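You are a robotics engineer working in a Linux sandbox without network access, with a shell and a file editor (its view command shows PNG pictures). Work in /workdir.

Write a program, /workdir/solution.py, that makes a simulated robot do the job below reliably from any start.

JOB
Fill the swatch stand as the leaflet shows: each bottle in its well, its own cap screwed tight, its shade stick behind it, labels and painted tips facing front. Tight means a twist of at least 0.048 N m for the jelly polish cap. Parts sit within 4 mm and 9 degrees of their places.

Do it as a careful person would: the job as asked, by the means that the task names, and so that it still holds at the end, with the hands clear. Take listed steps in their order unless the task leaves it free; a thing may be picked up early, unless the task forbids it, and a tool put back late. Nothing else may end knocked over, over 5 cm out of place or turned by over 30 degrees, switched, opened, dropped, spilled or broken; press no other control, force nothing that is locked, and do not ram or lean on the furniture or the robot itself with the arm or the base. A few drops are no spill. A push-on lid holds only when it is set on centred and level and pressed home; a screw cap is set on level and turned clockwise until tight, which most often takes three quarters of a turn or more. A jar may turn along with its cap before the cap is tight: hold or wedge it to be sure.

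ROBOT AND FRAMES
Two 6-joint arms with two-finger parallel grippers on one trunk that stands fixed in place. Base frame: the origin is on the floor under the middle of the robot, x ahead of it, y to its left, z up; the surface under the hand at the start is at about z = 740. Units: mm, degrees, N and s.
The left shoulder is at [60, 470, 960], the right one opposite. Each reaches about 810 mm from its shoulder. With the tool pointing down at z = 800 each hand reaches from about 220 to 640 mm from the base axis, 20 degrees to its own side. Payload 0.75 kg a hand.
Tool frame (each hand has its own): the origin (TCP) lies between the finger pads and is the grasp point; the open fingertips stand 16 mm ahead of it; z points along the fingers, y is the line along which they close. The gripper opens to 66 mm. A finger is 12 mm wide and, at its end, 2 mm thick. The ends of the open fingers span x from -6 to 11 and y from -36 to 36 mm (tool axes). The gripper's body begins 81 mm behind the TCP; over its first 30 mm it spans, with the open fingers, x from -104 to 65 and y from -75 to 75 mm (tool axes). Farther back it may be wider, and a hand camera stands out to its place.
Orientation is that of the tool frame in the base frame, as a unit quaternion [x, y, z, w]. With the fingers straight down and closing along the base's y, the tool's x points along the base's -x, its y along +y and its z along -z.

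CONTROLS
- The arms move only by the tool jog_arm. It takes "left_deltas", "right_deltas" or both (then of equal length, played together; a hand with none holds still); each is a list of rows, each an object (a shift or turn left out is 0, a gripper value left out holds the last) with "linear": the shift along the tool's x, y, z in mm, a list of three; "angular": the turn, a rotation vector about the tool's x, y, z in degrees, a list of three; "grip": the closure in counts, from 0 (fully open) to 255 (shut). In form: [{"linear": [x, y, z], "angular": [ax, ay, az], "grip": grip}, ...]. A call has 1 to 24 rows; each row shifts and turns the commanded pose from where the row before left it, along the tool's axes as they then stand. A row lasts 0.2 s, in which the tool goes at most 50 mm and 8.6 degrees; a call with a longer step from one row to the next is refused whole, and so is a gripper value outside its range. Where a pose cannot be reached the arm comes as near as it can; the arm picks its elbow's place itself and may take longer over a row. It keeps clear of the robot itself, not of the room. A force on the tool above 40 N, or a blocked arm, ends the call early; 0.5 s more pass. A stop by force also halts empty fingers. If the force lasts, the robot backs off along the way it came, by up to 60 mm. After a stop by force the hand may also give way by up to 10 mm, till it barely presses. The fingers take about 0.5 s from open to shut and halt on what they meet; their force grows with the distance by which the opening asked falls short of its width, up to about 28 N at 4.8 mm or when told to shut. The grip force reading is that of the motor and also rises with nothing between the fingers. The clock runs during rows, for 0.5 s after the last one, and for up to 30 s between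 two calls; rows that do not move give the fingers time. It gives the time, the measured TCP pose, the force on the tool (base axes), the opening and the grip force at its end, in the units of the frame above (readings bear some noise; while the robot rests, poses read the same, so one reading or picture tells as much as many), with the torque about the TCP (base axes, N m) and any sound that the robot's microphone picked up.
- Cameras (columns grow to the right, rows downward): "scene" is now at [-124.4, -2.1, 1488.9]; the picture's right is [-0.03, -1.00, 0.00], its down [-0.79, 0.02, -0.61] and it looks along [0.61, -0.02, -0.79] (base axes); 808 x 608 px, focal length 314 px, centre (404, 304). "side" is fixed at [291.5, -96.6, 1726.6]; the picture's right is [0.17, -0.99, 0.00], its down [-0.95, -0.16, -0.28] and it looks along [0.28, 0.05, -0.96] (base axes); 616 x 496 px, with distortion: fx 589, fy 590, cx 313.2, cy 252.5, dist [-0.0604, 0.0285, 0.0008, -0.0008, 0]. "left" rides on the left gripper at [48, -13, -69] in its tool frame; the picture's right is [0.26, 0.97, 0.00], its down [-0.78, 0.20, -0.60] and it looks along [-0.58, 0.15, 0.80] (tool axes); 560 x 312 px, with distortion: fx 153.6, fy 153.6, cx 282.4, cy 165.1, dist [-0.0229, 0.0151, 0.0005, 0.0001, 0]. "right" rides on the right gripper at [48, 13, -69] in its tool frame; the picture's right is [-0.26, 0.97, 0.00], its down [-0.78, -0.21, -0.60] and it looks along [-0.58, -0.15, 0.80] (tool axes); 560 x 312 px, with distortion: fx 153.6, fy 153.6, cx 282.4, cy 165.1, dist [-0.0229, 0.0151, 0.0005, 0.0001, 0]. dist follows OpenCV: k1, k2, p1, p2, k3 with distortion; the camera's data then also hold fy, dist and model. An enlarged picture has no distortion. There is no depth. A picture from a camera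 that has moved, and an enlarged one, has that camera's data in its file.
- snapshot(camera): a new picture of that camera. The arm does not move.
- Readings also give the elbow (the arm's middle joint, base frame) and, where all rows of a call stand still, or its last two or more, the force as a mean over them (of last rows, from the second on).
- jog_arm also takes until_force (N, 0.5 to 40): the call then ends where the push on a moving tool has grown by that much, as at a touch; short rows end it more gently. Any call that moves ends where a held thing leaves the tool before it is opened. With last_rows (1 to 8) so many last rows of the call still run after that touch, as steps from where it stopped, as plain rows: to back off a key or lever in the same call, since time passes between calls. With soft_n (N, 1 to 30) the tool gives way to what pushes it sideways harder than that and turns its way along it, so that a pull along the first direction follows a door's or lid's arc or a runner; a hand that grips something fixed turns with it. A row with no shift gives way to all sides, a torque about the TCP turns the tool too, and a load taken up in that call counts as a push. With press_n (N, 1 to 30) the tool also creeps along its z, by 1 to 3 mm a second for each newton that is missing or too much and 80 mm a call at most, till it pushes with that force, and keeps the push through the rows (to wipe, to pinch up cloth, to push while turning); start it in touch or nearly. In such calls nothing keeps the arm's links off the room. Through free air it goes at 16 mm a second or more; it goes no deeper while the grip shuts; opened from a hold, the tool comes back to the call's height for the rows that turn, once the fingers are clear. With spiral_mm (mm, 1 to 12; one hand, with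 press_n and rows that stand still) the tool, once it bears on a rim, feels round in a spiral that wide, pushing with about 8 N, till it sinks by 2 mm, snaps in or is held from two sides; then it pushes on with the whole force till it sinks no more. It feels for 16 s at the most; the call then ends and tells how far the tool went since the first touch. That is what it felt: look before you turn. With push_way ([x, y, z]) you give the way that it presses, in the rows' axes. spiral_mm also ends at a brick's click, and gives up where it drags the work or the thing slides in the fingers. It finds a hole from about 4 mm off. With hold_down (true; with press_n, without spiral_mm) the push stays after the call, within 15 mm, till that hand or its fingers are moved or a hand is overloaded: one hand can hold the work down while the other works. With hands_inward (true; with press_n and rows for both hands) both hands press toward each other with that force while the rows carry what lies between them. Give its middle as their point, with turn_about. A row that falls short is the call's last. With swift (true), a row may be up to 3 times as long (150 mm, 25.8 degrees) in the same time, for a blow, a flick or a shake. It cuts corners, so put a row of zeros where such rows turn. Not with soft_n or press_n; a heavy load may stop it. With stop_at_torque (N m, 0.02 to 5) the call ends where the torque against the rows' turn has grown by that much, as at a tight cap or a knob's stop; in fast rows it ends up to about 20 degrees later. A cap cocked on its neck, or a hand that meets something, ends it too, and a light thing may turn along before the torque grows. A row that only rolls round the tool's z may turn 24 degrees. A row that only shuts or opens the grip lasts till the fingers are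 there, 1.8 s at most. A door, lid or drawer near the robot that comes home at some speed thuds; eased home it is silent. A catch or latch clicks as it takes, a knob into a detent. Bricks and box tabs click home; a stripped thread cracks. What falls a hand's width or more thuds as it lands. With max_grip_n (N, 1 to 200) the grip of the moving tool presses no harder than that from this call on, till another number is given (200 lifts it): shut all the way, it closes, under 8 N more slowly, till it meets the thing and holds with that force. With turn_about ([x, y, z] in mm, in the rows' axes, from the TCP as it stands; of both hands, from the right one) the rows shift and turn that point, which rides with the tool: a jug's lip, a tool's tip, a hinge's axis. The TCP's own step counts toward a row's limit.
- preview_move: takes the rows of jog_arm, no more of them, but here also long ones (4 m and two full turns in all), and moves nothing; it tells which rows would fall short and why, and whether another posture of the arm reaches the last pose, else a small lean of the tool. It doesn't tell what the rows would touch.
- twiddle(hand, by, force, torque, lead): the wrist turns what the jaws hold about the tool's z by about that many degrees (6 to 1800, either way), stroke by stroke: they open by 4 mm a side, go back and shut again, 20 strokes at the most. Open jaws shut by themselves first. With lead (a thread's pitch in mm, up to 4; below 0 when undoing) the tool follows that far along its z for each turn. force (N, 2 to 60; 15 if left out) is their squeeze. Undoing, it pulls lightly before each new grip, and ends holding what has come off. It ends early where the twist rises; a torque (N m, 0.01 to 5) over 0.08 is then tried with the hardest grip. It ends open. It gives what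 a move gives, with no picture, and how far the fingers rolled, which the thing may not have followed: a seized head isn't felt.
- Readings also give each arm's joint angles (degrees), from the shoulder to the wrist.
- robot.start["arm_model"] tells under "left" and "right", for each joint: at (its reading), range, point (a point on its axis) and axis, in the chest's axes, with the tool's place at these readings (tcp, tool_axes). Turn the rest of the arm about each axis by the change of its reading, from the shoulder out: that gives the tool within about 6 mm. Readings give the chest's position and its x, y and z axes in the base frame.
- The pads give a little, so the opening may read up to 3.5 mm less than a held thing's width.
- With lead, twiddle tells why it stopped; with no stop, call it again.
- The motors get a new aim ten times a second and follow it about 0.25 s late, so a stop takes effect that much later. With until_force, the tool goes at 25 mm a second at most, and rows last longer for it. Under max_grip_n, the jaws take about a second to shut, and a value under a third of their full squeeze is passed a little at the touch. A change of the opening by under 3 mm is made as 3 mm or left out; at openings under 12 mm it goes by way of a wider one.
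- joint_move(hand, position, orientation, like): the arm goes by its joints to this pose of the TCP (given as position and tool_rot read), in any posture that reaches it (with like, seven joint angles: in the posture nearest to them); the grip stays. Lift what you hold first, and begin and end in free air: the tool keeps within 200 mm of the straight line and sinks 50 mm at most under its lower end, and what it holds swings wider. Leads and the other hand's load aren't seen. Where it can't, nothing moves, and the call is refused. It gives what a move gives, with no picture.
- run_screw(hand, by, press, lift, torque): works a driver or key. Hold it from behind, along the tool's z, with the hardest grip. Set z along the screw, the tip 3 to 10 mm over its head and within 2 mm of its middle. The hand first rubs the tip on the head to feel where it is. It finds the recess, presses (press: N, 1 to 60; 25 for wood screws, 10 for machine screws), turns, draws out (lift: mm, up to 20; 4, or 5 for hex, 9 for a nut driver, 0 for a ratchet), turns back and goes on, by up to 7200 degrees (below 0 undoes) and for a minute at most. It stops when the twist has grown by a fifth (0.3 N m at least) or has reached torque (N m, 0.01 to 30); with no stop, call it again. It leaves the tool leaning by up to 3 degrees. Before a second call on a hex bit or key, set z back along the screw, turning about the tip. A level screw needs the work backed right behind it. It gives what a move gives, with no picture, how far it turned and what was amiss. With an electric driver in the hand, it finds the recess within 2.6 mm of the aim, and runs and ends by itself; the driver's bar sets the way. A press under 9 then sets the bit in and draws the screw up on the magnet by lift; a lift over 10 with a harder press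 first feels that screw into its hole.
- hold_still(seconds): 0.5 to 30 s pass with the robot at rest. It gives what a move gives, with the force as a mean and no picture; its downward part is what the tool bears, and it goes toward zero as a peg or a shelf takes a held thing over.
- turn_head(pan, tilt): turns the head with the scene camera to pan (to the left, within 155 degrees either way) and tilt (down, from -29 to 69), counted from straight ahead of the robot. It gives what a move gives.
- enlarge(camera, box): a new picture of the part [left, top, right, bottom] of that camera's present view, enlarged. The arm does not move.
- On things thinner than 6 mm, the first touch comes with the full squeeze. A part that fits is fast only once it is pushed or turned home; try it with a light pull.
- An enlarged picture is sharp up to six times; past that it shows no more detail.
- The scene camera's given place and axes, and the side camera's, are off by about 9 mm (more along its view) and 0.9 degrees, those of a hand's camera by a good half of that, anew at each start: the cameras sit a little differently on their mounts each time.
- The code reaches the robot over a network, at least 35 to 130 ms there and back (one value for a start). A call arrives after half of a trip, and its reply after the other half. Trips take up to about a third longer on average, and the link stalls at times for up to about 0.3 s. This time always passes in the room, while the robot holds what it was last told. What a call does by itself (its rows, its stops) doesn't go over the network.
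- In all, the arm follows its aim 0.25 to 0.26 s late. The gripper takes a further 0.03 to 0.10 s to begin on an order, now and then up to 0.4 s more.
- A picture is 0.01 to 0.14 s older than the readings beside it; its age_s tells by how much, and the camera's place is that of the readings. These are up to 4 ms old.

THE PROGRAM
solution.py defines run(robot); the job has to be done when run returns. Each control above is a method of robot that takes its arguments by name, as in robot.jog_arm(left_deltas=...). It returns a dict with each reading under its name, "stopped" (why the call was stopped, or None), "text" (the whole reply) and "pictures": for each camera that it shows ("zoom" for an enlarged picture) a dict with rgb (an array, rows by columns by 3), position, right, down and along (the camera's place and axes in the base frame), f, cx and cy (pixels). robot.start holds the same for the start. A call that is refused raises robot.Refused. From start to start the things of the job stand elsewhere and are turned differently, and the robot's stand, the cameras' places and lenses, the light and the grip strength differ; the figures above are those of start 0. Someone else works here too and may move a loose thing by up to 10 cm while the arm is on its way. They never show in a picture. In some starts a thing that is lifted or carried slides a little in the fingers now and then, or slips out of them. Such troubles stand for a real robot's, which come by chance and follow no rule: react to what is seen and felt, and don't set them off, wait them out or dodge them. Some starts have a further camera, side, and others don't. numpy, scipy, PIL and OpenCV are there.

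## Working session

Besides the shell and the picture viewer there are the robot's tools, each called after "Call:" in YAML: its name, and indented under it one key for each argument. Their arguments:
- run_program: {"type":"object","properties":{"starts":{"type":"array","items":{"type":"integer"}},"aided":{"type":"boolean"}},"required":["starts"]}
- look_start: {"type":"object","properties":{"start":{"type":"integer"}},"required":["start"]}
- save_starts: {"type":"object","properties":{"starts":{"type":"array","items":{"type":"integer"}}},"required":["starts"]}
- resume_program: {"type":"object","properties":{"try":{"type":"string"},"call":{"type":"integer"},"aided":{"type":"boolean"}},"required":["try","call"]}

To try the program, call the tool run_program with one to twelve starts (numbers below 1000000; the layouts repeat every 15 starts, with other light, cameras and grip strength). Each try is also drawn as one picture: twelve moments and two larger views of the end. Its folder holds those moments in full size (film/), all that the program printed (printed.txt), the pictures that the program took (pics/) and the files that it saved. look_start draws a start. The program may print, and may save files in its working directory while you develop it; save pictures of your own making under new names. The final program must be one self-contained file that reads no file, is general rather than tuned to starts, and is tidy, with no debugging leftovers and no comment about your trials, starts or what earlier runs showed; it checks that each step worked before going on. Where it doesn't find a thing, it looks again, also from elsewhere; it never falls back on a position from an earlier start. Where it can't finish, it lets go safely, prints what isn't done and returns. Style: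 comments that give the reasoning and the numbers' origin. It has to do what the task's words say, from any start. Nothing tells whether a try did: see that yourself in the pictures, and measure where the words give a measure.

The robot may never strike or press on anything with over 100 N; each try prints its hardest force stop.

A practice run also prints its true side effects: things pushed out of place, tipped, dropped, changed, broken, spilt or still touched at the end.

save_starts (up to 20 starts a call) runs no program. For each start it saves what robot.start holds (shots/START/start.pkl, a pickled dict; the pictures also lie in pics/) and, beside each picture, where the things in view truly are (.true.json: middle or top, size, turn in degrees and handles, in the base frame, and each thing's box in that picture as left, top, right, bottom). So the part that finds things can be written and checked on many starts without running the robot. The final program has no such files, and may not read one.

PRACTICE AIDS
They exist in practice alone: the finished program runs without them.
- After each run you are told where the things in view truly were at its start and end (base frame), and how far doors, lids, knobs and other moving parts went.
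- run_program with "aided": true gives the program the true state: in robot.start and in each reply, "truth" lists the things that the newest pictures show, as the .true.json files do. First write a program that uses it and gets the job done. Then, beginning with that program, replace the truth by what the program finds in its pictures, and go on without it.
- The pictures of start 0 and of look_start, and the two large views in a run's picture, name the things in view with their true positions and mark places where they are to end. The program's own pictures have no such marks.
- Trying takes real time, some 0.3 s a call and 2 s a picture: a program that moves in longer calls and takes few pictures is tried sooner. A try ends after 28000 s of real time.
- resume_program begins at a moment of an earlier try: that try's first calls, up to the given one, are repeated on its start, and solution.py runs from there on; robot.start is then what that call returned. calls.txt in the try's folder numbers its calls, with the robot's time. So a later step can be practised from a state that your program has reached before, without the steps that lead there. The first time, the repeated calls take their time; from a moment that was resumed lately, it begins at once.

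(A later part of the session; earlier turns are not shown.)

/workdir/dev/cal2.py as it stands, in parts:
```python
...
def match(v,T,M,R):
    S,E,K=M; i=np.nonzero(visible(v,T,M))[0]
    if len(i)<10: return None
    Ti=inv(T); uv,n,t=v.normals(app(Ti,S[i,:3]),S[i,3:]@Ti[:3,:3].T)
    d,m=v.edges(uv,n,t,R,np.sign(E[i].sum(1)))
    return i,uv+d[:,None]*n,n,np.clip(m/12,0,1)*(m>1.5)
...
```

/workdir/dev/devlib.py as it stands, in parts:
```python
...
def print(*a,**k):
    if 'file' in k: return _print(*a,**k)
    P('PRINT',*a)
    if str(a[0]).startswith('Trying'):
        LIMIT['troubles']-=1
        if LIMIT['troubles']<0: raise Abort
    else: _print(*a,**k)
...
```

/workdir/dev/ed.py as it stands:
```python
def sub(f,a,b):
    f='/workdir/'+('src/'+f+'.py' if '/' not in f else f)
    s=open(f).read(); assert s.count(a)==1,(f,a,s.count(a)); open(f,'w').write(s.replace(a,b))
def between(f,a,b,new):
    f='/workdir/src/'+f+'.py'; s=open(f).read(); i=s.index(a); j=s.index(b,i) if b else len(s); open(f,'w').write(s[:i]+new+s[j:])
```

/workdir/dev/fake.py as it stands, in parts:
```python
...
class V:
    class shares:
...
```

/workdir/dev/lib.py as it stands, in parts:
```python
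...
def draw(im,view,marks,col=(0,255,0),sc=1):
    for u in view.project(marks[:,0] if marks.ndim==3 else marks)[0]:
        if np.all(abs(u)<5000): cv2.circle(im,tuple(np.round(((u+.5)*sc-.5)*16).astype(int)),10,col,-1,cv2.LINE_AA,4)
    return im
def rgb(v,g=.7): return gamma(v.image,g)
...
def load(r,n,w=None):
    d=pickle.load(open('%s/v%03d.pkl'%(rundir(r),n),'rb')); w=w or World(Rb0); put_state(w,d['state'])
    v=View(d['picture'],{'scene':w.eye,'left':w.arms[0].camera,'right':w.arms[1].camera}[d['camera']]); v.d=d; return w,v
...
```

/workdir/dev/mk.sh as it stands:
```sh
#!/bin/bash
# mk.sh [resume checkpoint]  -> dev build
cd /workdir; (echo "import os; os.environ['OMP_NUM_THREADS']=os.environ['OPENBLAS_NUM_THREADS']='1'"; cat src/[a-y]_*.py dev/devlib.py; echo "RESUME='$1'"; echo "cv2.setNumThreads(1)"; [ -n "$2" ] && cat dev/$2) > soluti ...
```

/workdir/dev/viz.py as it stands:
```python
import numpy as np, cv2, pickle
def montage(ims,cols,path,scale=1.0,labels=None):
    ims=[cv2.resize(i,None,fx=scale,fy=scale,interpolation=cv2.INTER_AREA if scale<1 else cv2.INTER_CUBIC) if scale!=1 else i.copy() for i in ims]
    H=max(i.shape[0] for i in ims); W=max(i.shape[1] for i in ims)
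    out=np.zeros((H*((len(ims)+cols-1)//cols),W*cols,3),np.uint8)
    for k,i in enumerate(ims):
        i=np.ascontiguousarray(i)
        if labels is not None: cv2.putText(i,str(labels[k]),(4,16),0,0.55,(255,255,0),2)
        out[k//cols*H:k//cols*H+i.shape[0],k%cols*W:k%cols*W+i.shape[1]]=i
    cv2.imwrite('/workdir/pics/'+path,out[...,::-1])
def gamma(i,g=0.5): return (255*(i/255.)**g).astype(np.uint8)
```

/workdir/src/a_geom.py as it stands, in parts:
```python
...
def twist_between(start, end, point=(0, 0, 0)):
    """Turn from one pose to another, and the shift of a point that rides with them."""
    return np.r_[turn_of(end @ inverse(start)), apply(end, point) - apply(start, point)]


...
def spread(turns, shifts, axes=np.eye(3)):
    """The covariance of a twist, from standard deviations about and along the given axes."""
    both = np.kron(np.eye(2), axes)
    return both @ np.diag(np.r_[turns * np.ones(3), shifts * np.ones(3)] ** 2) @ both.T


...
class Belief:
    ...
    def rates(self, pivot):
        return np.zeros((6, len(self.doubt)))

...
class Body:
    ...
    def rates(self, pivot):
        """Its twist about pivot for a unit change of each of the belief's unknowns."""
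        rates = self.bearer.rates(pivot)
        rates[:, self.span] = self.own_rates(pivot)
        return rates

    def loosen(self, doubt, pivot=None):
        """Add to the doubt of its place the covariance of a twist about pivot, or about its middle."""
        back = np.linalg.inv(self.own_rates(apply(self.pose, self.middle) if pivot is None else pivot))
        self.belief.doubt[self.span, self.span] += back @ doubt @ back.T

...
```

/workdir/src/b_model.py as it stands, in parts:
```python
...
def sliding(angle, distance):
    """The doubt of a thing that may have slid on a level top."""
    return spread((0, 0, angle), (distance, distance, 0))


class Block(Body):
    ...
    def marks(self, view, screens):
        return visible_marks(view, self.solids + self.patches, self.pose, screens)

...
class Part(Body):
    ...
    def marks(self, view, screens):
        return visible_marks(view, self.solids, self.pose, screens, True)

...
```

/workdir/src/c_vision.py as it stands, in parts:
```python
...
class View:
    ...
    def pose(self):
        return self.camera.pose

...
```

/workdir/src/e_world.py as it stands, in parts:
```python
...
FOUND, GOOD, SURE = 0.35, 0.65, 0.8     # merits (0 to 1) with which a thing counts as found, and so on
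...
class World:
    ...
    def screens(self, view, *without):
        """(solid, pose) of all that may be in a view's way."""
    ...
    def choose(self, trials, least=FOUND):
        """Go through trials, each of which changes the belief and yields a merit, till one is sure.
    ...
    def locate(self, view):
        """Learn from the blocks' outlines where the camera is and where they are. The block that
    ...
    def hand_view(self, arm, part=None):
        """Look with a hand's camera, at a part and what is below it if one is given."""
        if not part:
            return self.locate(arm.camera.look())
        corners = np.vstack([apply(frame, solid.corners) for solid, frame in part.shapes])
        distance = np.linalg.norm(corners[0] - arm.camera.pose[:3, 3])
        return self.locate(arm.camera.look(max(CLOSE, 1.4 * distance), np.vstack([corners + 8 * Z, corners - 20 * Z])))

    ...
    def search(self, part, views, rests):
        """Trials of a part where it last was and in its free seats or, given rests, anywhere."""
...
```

View /workdir/pics/a.png

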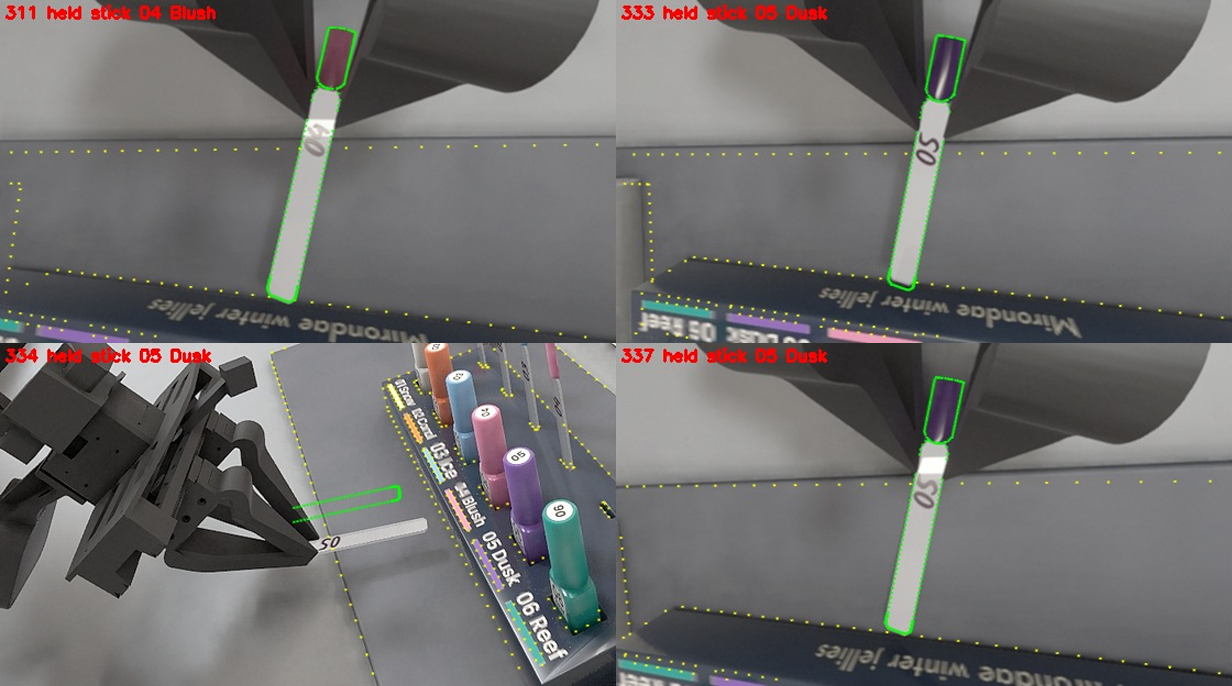

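```bash
cd /workdir/dev; tail -n 12 lib.py; grep -n -E "^  held [0-9]+ [0-9]+ #[0-9]+ 0[0-9]..[.] 1[0-9]" ../runs/0{36,39,40}_*/out.txt | cut -c1-90; cat > s9.py <<'E'
from lib import *
f0=World.fit
def fit(w,v,b):
    T=v.pose; r=f0(w,v,b); print('   fit',w.kit.loose.index(b),len(b.marks(v,w.screens(v))),'%.2f'%r,twist_between(T,v.pose)); return r
World.fit=fit
for run,n in (('039_start1024',311),('039_start1024',333)):
    w,v=load(run,n)[:2]; T=v.pose
    r=v.camera.rates(T[:3,3])-w.kit.mat.rates(T[:3,3]); print(run,n,'sd',np.sqrt(np.diag(r@w.belief.doubt@r.T)))
    w.locate(v); print(list(v.shares.values()),twist_between(T,v.pose))
E
python s9.py
```

```text
class Rb0:
    start=pickle.load(open('/workdir/shots/0/start.pkl','rb'))
def put_state(w,d):
    B=w.belief.bodies; w.clutter=[Solid(c,spacing=6) for c in d['clutter']]
    for b,x in zip(B,d['extra']): b.__dict__.update(x)
    w.belief.restore((d['doubt'],[(None if i is None else w.belief if i<0 else B[i],p) for i,p in d['bodies']]))
def rundir(r): return sorted(glob.glob('/workdir/runs/'+r+'*'))[-1]
def load(r,n,w=None):
    d=pickle.load(open('%s/v%03d.pkl'%(rundir(r),n),'rb')); w=w or World(Rb0); put_state(w,d['state'])
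    v=View(d['picture'],{'scene':w.eye,'left':w.arms[0].camera,'right':w.arms[1].camera}[d['camera']]); v.d=d; return w,v
def loadck(r,n):
    w=World(Rb0); put_state(w,pickle.load(open('%s/ck%d.pkl'%(rundir(r),n),'rb'))); return w
../runs/036_start1005/out.txt:491:  held 268 269 #980 07... 18.6 977.. 0.1 0.45/1.00/0.78/
../runs/036_start1005/out.txt:603:  held 335 336 #1157 07... 17.9 96... 4.4 0.44/0.92/0.65
../runs/039_start1024/out.txt:539:  held 311 312 #1023 06... 17.2 97... 7.4 0.70/0.87/0.80
../runs/039_start1024/out.txt:579:  held 337 338 #1092 079.. 12.8 97... 3.8 0.42/0.86/0.48
../runs/039_start1032/out.txt:512:  held 300 301 #998 07... 18.4 97... 0.2 0.48/0.95/0.52/
../runs/039_start1033/out.txt:555:  held 324 325 #1060 06... 17.6 866.5 19.8 0.21/0.89/0.2
039_start1024 311 sd [0.26 0.26 0.26 1.03 1.04 0.94]
   fit 1 106 0.24 [ 0.12  0.09 -0.18 -1.19 -0.19 -0.98]
   fit 0 50 1.00 [-0.02  0.11  0.09 -2.87  0.08 -0.34]
   fit 1 117 0.61 [ -0.7    0.9   -0.38 -11.2    1.63  11.38]
   fit 1 120 0.59 [-0.46  0.79 -0.08 -5.83  2.26 13.59]
   fit 0 54 0.00 [ 0. -0.  0. -0.  0.  0.]
[0.6083333333333333, 0.0] [ -0.7    0.9   -0.38 -11.2    1.63  11.38]
039_start1024 333 sd [0.26 0.26 0.26 1.03 1.05 0.95]
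   fit 1 155 0.33 [ 0.08  0.13  0.05 -0.68  0.31 -1.44]
   fit 0 51 1.00 [-0.03  0.13  0.06 -2.85  0.1  -0.73]
   fit 2 25 0.56 [ 0.53  0.16  0.13  0.82  0.49 -1.89]
   fit 1 174 0.70 [ 0.74  2.12  0.59 -8.63 13.98 13.26]
   fit 1 137 0.97 [ 0.68  0.55  0.17 -0.72  0.17 -1.83]
   fit 0 56 0.00 [ 0. -0.  0. -0.  0.  0.]
   fit 2 32 0.00 [ 0.06 -0.01  0.06 -0.05 -0.4   0.02]
[0.6954022988505747, 0.0, 0.0] [ 0.74  2.12  0.59 -8.63 13.98 13.26]
```

```bash
cd /workdir/dev; cat > /tmp/e.py <<'E'
from ed import *
between('e_world','    def locate(self, view):','    def hand_view(','''    def locate(self, view):
        """Learn from the blocks' outlines where the camera is and where they are. The block that
        shows most goes first. If they fit poorly, the camera is put in more doubt and the mat also
        gets to go first, and a block that then fits far better elsewhere has been shoved."""
        def block_trials(block, doubtful):
            yield self.fit(view, block)
            if doubtful and block is not mat and counts[block] >= 60:
                block.loosen(sliding(1.5, 5))
                share = self.fit(view, block)
                yield 0.7 * share * (share > SURE)

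        def trials(blocks):
            mat_first = sorted(blocks, key=lambda block: block is not mat)
            for order, doubtful in [(blocks, False), (mat_first, True)] + [(blocks, True)] * (blocks != mat_first):
                view.camera.bearer.loosen(spread(0.8, 5) * doubtful)
                for block in order:
                    block.loosen(sliding(0.02, 0.1) * (block is not mat))
                shares = {block: self.choose(block_trials(block, doubtful), 0.45) for block in order}
                merit = np.average(list(shares.values()), weights=[counts[block] ** 0.5 for block in order])
                merit *= 0.9 if doubtful else 1
                outcomes[merit] = shares
                yield merit

        mat, screens = self.kit.mat, self.screens(view)
        counts = {block: count for block in self.kit.loose if (count := len(block.marks(view, screens))) >= 15}
        outcomes = {0: dict.fromkeys(counts, 0)}
        view.shares = outcomes[self.choose(trials(sorted(counts, key=counts.get, reverse=True)), 0.1) if counts else 0]
        return view

''')
E
PYTHONPATH=. python /tmp/e.py; cat > s10.py <<'E'
from lib import *
import re
cv2.setNumThreads(1)
part=int(sys.argv[1]); cases=[]
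for f in sorted(sum((glob.glob(f'/workdir/runs/{r}_*/out.txt') for r in sys.argv[2:]),[])):
    run=f.split('/')[-2]
    for l in open(f):
        m=re.match(r'  (?:held|see) ([\d ]+) #\d+ (.*)',l)
        if m:
            ids=m.group(1).split(); r=m.group(2).split()
            for k,i in enumerate(ids):
                sh,tw=r[2*k],float(r[2*k+1])
                if re.search('[0-4]',sh[:2]) or (tw>7 and k==0): cases.append((run,int(i),sh,tw))
for run,n,sh,tw in cases[part::2]:
    w,v=load(run,n); arm=w.arms[v.camera.name=='right']; T=arm.tool; w.locate(v)
    new=''.join('%d'%min(9,v.shares[b]*10) if b in v.shares else '.' for b in w.kit.loose)
    print('%s/%d %s:%.0f>%s:%.0f'%(run[1:3]+run[-3:],n,sh,tw,new,np.linalg.norm(twist_between(T,arm.tool)[3:])),end='  ',flush=True)
E
export OMP_NUM_THREADS=1; python s10.py 0 036 039 040 > /tmp/a0 & python s10.py 1 036 039 040 > /tmp/a1; wait; cat /tmp/a0 /tmp/a1
```

```text
36005/123 079.4:2>079.4:2  36005/270 99...:8>99...:8  36006/264 0...8:6>0...8:6  36006/301 0...9:3>0...9:3  36006/320 0..9.:0>6..9.:1  36007/261 4...7:2>7...7:2  36007/295 4...8:2>4...8:2  36008/154 949.7:0>949.7:0  39024/311 06...:17>99...:5  39024/333 060..:23>997..:4  39024/337 079..:13>999..:11  39024/340 98...:10>98...:10  39024/351 9...8:8>9...8:8  39025/52 90707:2>97968:13  39029/277 94...:3>95...:3  39031/28 0567.:0>0567.:0  39032/67 47..0:1>96..7:2  39032/200 079.4:1>959.6:1  39032/284 089.7:0>089.7:0  39033/274 089.7:1>689.7:1  39033/326 99...:14>99...:14  39033/331 08...:16>99...:3  39033/339 08...:0>78...:2  39033/441 99..8:8>99..8:8  39034/280 079.6:0>079.6:0  40047/153 90.8.:9>95.8.:10  40047/167 049.8:5>999.6:3  40047/198 069.5:1>979.5:3  40047/300 90...:3>90...:3  40048/273 089.7:0>989.8:0  40048/361 085..:2>979..:4  40049/355 48...:11>48...:11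  40049/359 08...:1>97...:8  36005/268 07...:19>99...:4  36005/335 07...:18>99...:4  36006/267 0...9:1>0...9:1  36006/302 4...9:4>9...9:4  36007/62 078.9:1>869.9:1  36007/285 0..9.:0>9..6.:11  36008/64 06.8.:0>86.7.:1  36008/268 069.7:0>769.7:1  39024/313 99...:10>99...:10  39024/335 060..:6>989..:14  39024/339 999..:9>999..:9  39024/344 98..6:10>98..6:10  39025/50 94..7:13>94..7:13  39028/318 0..9.:0>0..9.:0  39029/317 0..9.:2>6..6.:1  39032/45 08.8.:2>08.8.:2  39032/197 079.0:2>969.6:3  39032/227 909.6:1>969.6:2  39032/300 07...:18>99...:4  39033/324 06...:18>99...:5  39033/329 070..:1>669..:3  39033/332 90...:1>90...:1  39033/403 09...:10>97...:0  39033/442 909.5:2>909.5:2  39034/351 85...:16>99...:5  40047/166 005.8:3>989.5:1  40047/195 078.5:2>979.4:4  40047/284 079.6:0>079.6:0  40048/63 90...:4>90...:4  40048/337 08...:14>68...:16  40049/102 90.8.:0>90.8.:1  40049/357 07...:2>97...:6  
```

```bash
cd /workdir/dev; cat > s9.py <<'E'
from lib import *
f0=World.fit
def fit(w,v,b):
    T=v.pose; r=f0(w,v,b); print('   fit',w.kit.loose.index(b),len(b.marks(v,w.screens(v))),'%.2f'%r,twist_between(T,v.pose).round(1)); return r
World.fit=fit
ims=[]
for a in sys.argv[1:]:
    run,n=a.split('/'); w,v=load(run,int(n)); T=v.pose
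    r=v.camera.rates(T[:3,3])-w.kit.mat.rates(T[:3,3]); print(run,n,v.d['tag'],v.camera.name,'sd',np.sqrt(np.diag(r@w.belief.doubt@r.T)).round(1))
    im=rgb(v)
    for b in w.kit.loose: draw(im,v,b.marks(v,w.screens(v)),(255,0,0))
    w.locate(v); print('  ',np.array(list(v.shares.values())),twist_between(T,v.pose).round(1))
    for b in w.kit.loose: draw(im,v,b.marks(v,w.screens(v)),(0,255,0))
    ims.append(im[::-1,::-1])
while len(ims)%2: ims.append(ims[0]*0)
cv2.imwrite('../pics/a.png',np.vstack([np.hstack(ims[i:i+2]) for i in range(0,len(ims),2)])[...,::-1])
E
python s9.py 036_start1007/285 040_start1048/337 040_start1049/355 039_start1025/52
```

```text
036_start1007 285 see stick 02 Coral left sd [0.2 0.2 0.2 0.7 0.8 0.7]
   fit 3 72 1.00 [-0.  -0.   0.1 -0.1  0.3 -0.1]
   fit 0 34 0.29 [ 0.  0. -0.  0. -0.  0.]
   fit 0 22 0.95 [ 1.  -0.  -0.5 -2.5 -1.1 -5.4]
   fit 3 82 0.22 [-0.1  0.  -0.  -2.5 -1.   1.5]
   fit 3 70 0.93 [-0.   0.4 -0.  -6.7 -4.1  5.7]
   fit 3 72 0.93 [-0.1 -0.1  0.1 -0.5  0.8 -0. ]
   fit 0 34 0.35 [ 0.1  0.5  0.   0.7 -0.3  0.9]
   [0.95 0.65] [ 1.   0.4 -0.6 -9.1 -5.2  0.3]
040_start1048 337 held stick 04 Blush right sd [2.  2.  2.  6.  5.3 6. ]
   fit 1 325 0.87 [  0.6  -0.3  -0.1  -1.6   7.3 -12.4]
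   fit 0 37 0.08 [-0.1  0.2 -0.   0.1 -1.1  2.4]
   fit 0 36 0.86 [ 0.3  1.2 -0.3  1.2  1.2 -1.2]
   fit 1 334 0.69 [-0.2  0.3 -0.1  0.7  0.2  3.4]
   fit 1 323 0.89 [  0.6  -1.6   0.1  -6.5   5.8 -15. ]
   fit 1 324 0.88 [  0.8  -0.5  -0.   -1.6   8.2 -15.7]
   fit 0 39 0.65 [-0.   0.1 -0.  -0.1 -0.5  1.2]
   [0.88 0.65] [  0.8  -0.4  -0.1  -1.8   7.8 -14.5]
040_start1049 355 held stick 05 Dusk right sd [2.  2.  2.  6.2 5.3 6.3]
   fit 1 376 0.84 [  1.   -0.2   0.3  -2.8   6.8 -15.5]
   fit 0 55 0.45 [-0.3  0.5 -0.   0.9 -1.4  5.6]
   fit 0 54 1.00 [-0.1  1.1 -0.1 -1.7  0.1  0.2]
   fit 1 385 0.74 [0.2 0.5 0.  2.4 5.4 1.3]
   fit 1 375 0.85 [  1.1  -1.4   0.2  -4.7   4.8 -16.8]
   fit 1 378 0.80 [  1.1  -0.1   0.3  -2.2   6.1 -15.5]
   fit 0 55 0.57 [-0.3  0.6 -0.1  1.  -1.7  6.4]
   [0.84 0.45] [ 0.7  0.3  0.2 -1.9  5.5 -9.9]
039_start1025 52 held bottle 03 Ice left sd [0.1 0.3 0.1 1.7 1.8 1.8]
   fit 1 378 0.45 [-0.   0.1 -0.1  1.1  0.9  0.1]
   fit 0 93 1.00 [ 0.  -0.3  0.  -1.5 -1.1 -1.4]
   fit 4 78 0.78 [-0. -0.  0. -0. -0. -0.]
   fit 2 25 0.76 [-0.  -0.  -0.  -0.  -0.  -0.1]
   fit 3 16 0.00 [ 0. -0.  0. -0. -0. -0.]
   fit 0 94 1.00 [-0.   0.  -0.   0.4  1.4 -0.3]
   fit 1 379 0.43 [-0.1 -0.  -0.1  0.7  1.2 -0.9]
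   fit 1 388 0.68 [-0.1  0.3 -0.1  2.4  2.   0. ]
   fit 4 78 0.78 [ 0.  -0.2  0.  -1.  -1.5 -0.4]
   fit 4 79 0.61 [-0.  -0.1 -0.  -0.7 -0.7 -0.7]
   fit 2 25 0.76 [-0.  -0.2 -0.  -0.7  0.3 -1.1]
   fit 3 16 0.00 [ 0. -0.  0. -0. -0.  0.]
   fit 1 359 0.75 [ -0.6   0.4  -0.5   6.4 -11.   -3.8]
   fit 1 370 0.74 [-0.6  0.5 -0.1  1.6 -6.2 -3.5]
   fit 0 96 1.00 [-0.  -0.3  0.  -1.6 -0.9 -1.4]
   fit 4 92 0.84 [-0.  0.  0. -0. -0.  0.]
   fit 2 26 0.96 [-0.  -0.  -0.  -0.1 -0.  -0.1]
   fit 3 8 0.62 [-0.   0.  -0.   0.2  0.3  0. ]
   [0.75 1.   0.84 0.96 0.62] [ -0.6   0.1  -0.4   4.9 -11.6  -5.2]
```

View /workdir/pics/a.png

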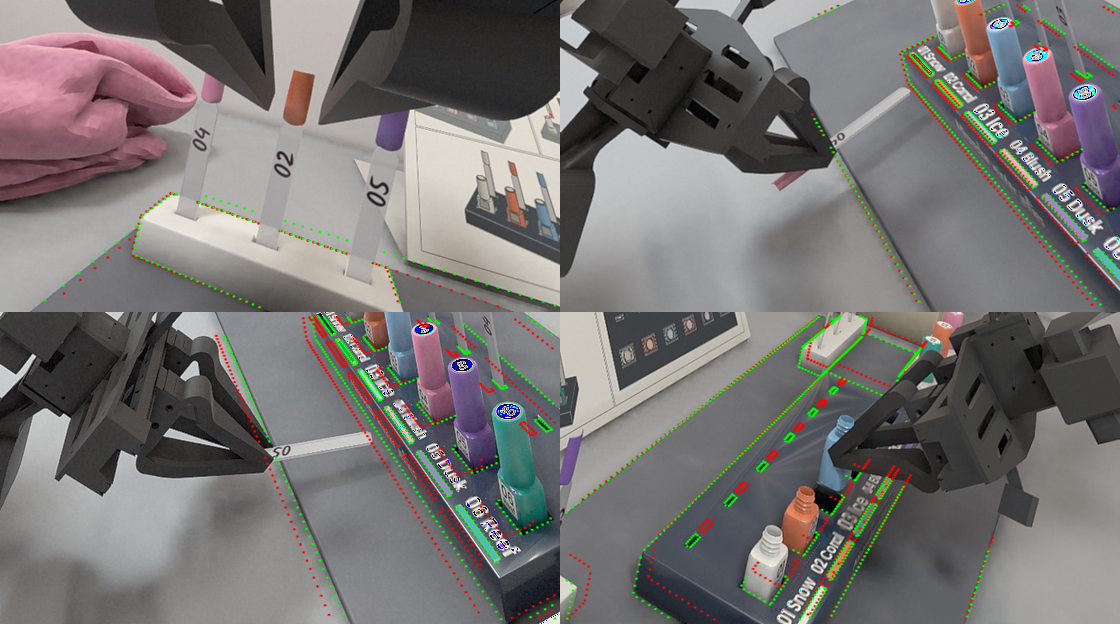

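```bash
cd /workdir/dev; cat > /tmp/e.py <<'E'
from ed import *
sub('e_world','key=lambda block: block is not mat)','key=lambda block: block is not mat or counts[mat] < 40)')
sub('e_world','''                merit = np.average(list(shares.values()), weights=[counts[block] ** 0.5 for block in order])
                merit *= 0.9 if doubtful else 1
''','''                merit = np.average(list(shares.values()), weights=[counts[block] for block in order]) * (1 - 0.1 * doubtful)
''')
E
PYTHONPATH=. python /tmp/e.py; export OMP_NUM_THREADS=1; python s10.py 0 036 039 040 > /tmp/b0 & python s10.py 1 036 039 040 > /tmp/b1; wait; cat /tmp/b0 /tmp/b1 | sed 's/  /\n/g' > /tmp/b; cat /tmp/a0 /tmp/a1 | sed 's/  /\n/g' > /tmp/a; diff /tmp/a /tmp/b | grep '^>' | tr '\n' ' '
```

```text
> 36006/320 0..9.:0>0..9.:0 > 36007/261 4...7:2>4...7:2 > 39032/67 47..0:1>47..0:1 > 39032/200 079.4:1>079.4:1 > 39033/274 089.7:1>089.7:1 > 39033/339 08...:0>08...:0 > 40047/167 049.8:5>049.8:5 > 40048/273 089.7:0>089.7:0 > 40048/361 085..:2>085..:2 > 40049/359 08...:1>08...:1 > 36005/335 07...:18>07...:18 > 36006/302 4...9:4>4...9:4 > 36007/62 078.9:1>078.9:1 > 36007/285 0..9.:0>0..9.:0 > 36008/268 069.7:0>069.7:0 > 39029/317 0..9.:2>0..9.:2 > 39032/227 909.6:1>909.6:1 > 39032/300 07...:18>07...:18 > 39033/329 070..:1>070..:1 > 39033/403 09...:10>09...:10 > 40047/166 005.8:3>005.8:3 > 40048/337 08...:14>08...:14 > 40049/357 07...:2>07...:2 
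```

```bash
cd /workdir/dev; cat > /tmp/e.py <<'E'
from ed import *
sub('e_world','key=lambda block: block is not mat or counts[mat] < 40)','key=lambda block: block is not mat)')
sub('e_world','''                merit = np.average(list(shares.values()), weights=[counts[block] for block in order]) * (1 - 0.1 * doubtful)
''','''                merit = np.average(list(shares.values()), weights=[counts[block] for block in order])
                if doubtful:        # the farther the camera has to jump, the likelier the edges are false ones
                    merit /= 1.05 + np.linalg.norm(view.pose[:3, 3] - eye) / 50
''')
sub('e_world','mat, screens = self.kit.mat, self.screens(view)','mat, screens, eye = self.kit.mat, self.screens(view), view.pose[:3, 3]')
E
PYTHONPATH=. python /tmp/e.py; export OMP_NUM_THREADS=1; python s10.py 0 036 039 040 > /tmp/b0 & python s10.py 1 036 039 040 > /tmp/b1; wait; cat /tmp/b0 /tmp/b1 | sed 's/  /\n/g' > /tmp/b; diff /tmp/a /tmp/b | grep '^>' | tr '\n' ' '
```

```text
> 36007/261 4...7:2>4...7:2 > 39024/351 9...8:8>7...7:3 > 39032/67 47..0:1>47..0:1 > 39032/200 079.4:1>079.4:1 > 39033/274 089.7:1>089.7:1 > 39033/339 08...:0>08...:0 > 39033/441 99..8:8>98..5:1 > 40048/273 089.7:0>089.7:0 > 40048/361 085..:2>085..:2 > 40049/359 08...:1>08...:1 > 36007/62 078.9:1>078.9:1 > 36007/285 0..9.:0>0..9.:0 > 36008/268 069.7:0>069.7:0 > 39029/317 0..9.:2>0..9.:2 > 39032/227 909.6:1>909.6:1 > 39033/329 070..:1>070..:1 > 40048/337 08...:14>08...:14 > 40049/357 07...:2>07...:2 
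```

```bash
cd /workdir/dev; sed -i 's|merit /= 1.05 + np.linalg.norm(view.pose\[:3, 3\] - eye) / 50|merit /= 1.03 + np.linalg.norm(view.pose[:3, 3] - eye) / 80|' ../src/e_world.py; for d in ../runs/040*; do grep -m1 FIND $d/out.txt | grep -o -E 'b[1-6]:[0-9]+\[[^]]*\]' | sed 's/[][]/ /g' | awk '{printf "(%d %d %d) ", $2+583.5, $3-48, $7-90} END {print ""}'; done; ./mk.sh ""
```

```text
(572 187 -90) (522 142 -93) (572 232 -90) (522 232 -90) (572 142 -93) (522 187 -90) 
(572 187 -89) (527 124 -126) (572 232 -91) (522 232 -90) (577 130 0) (522 187 -93) 
(572 187 -89) (522 142 -92) (572 232 -91) (522 232 -90) (587 147 -234) (503 192 -10) 
(572 187 -90) (522 142 -89) (556 232 6) (522 232 -91) (572 142 -89) (508 181 30) 
```

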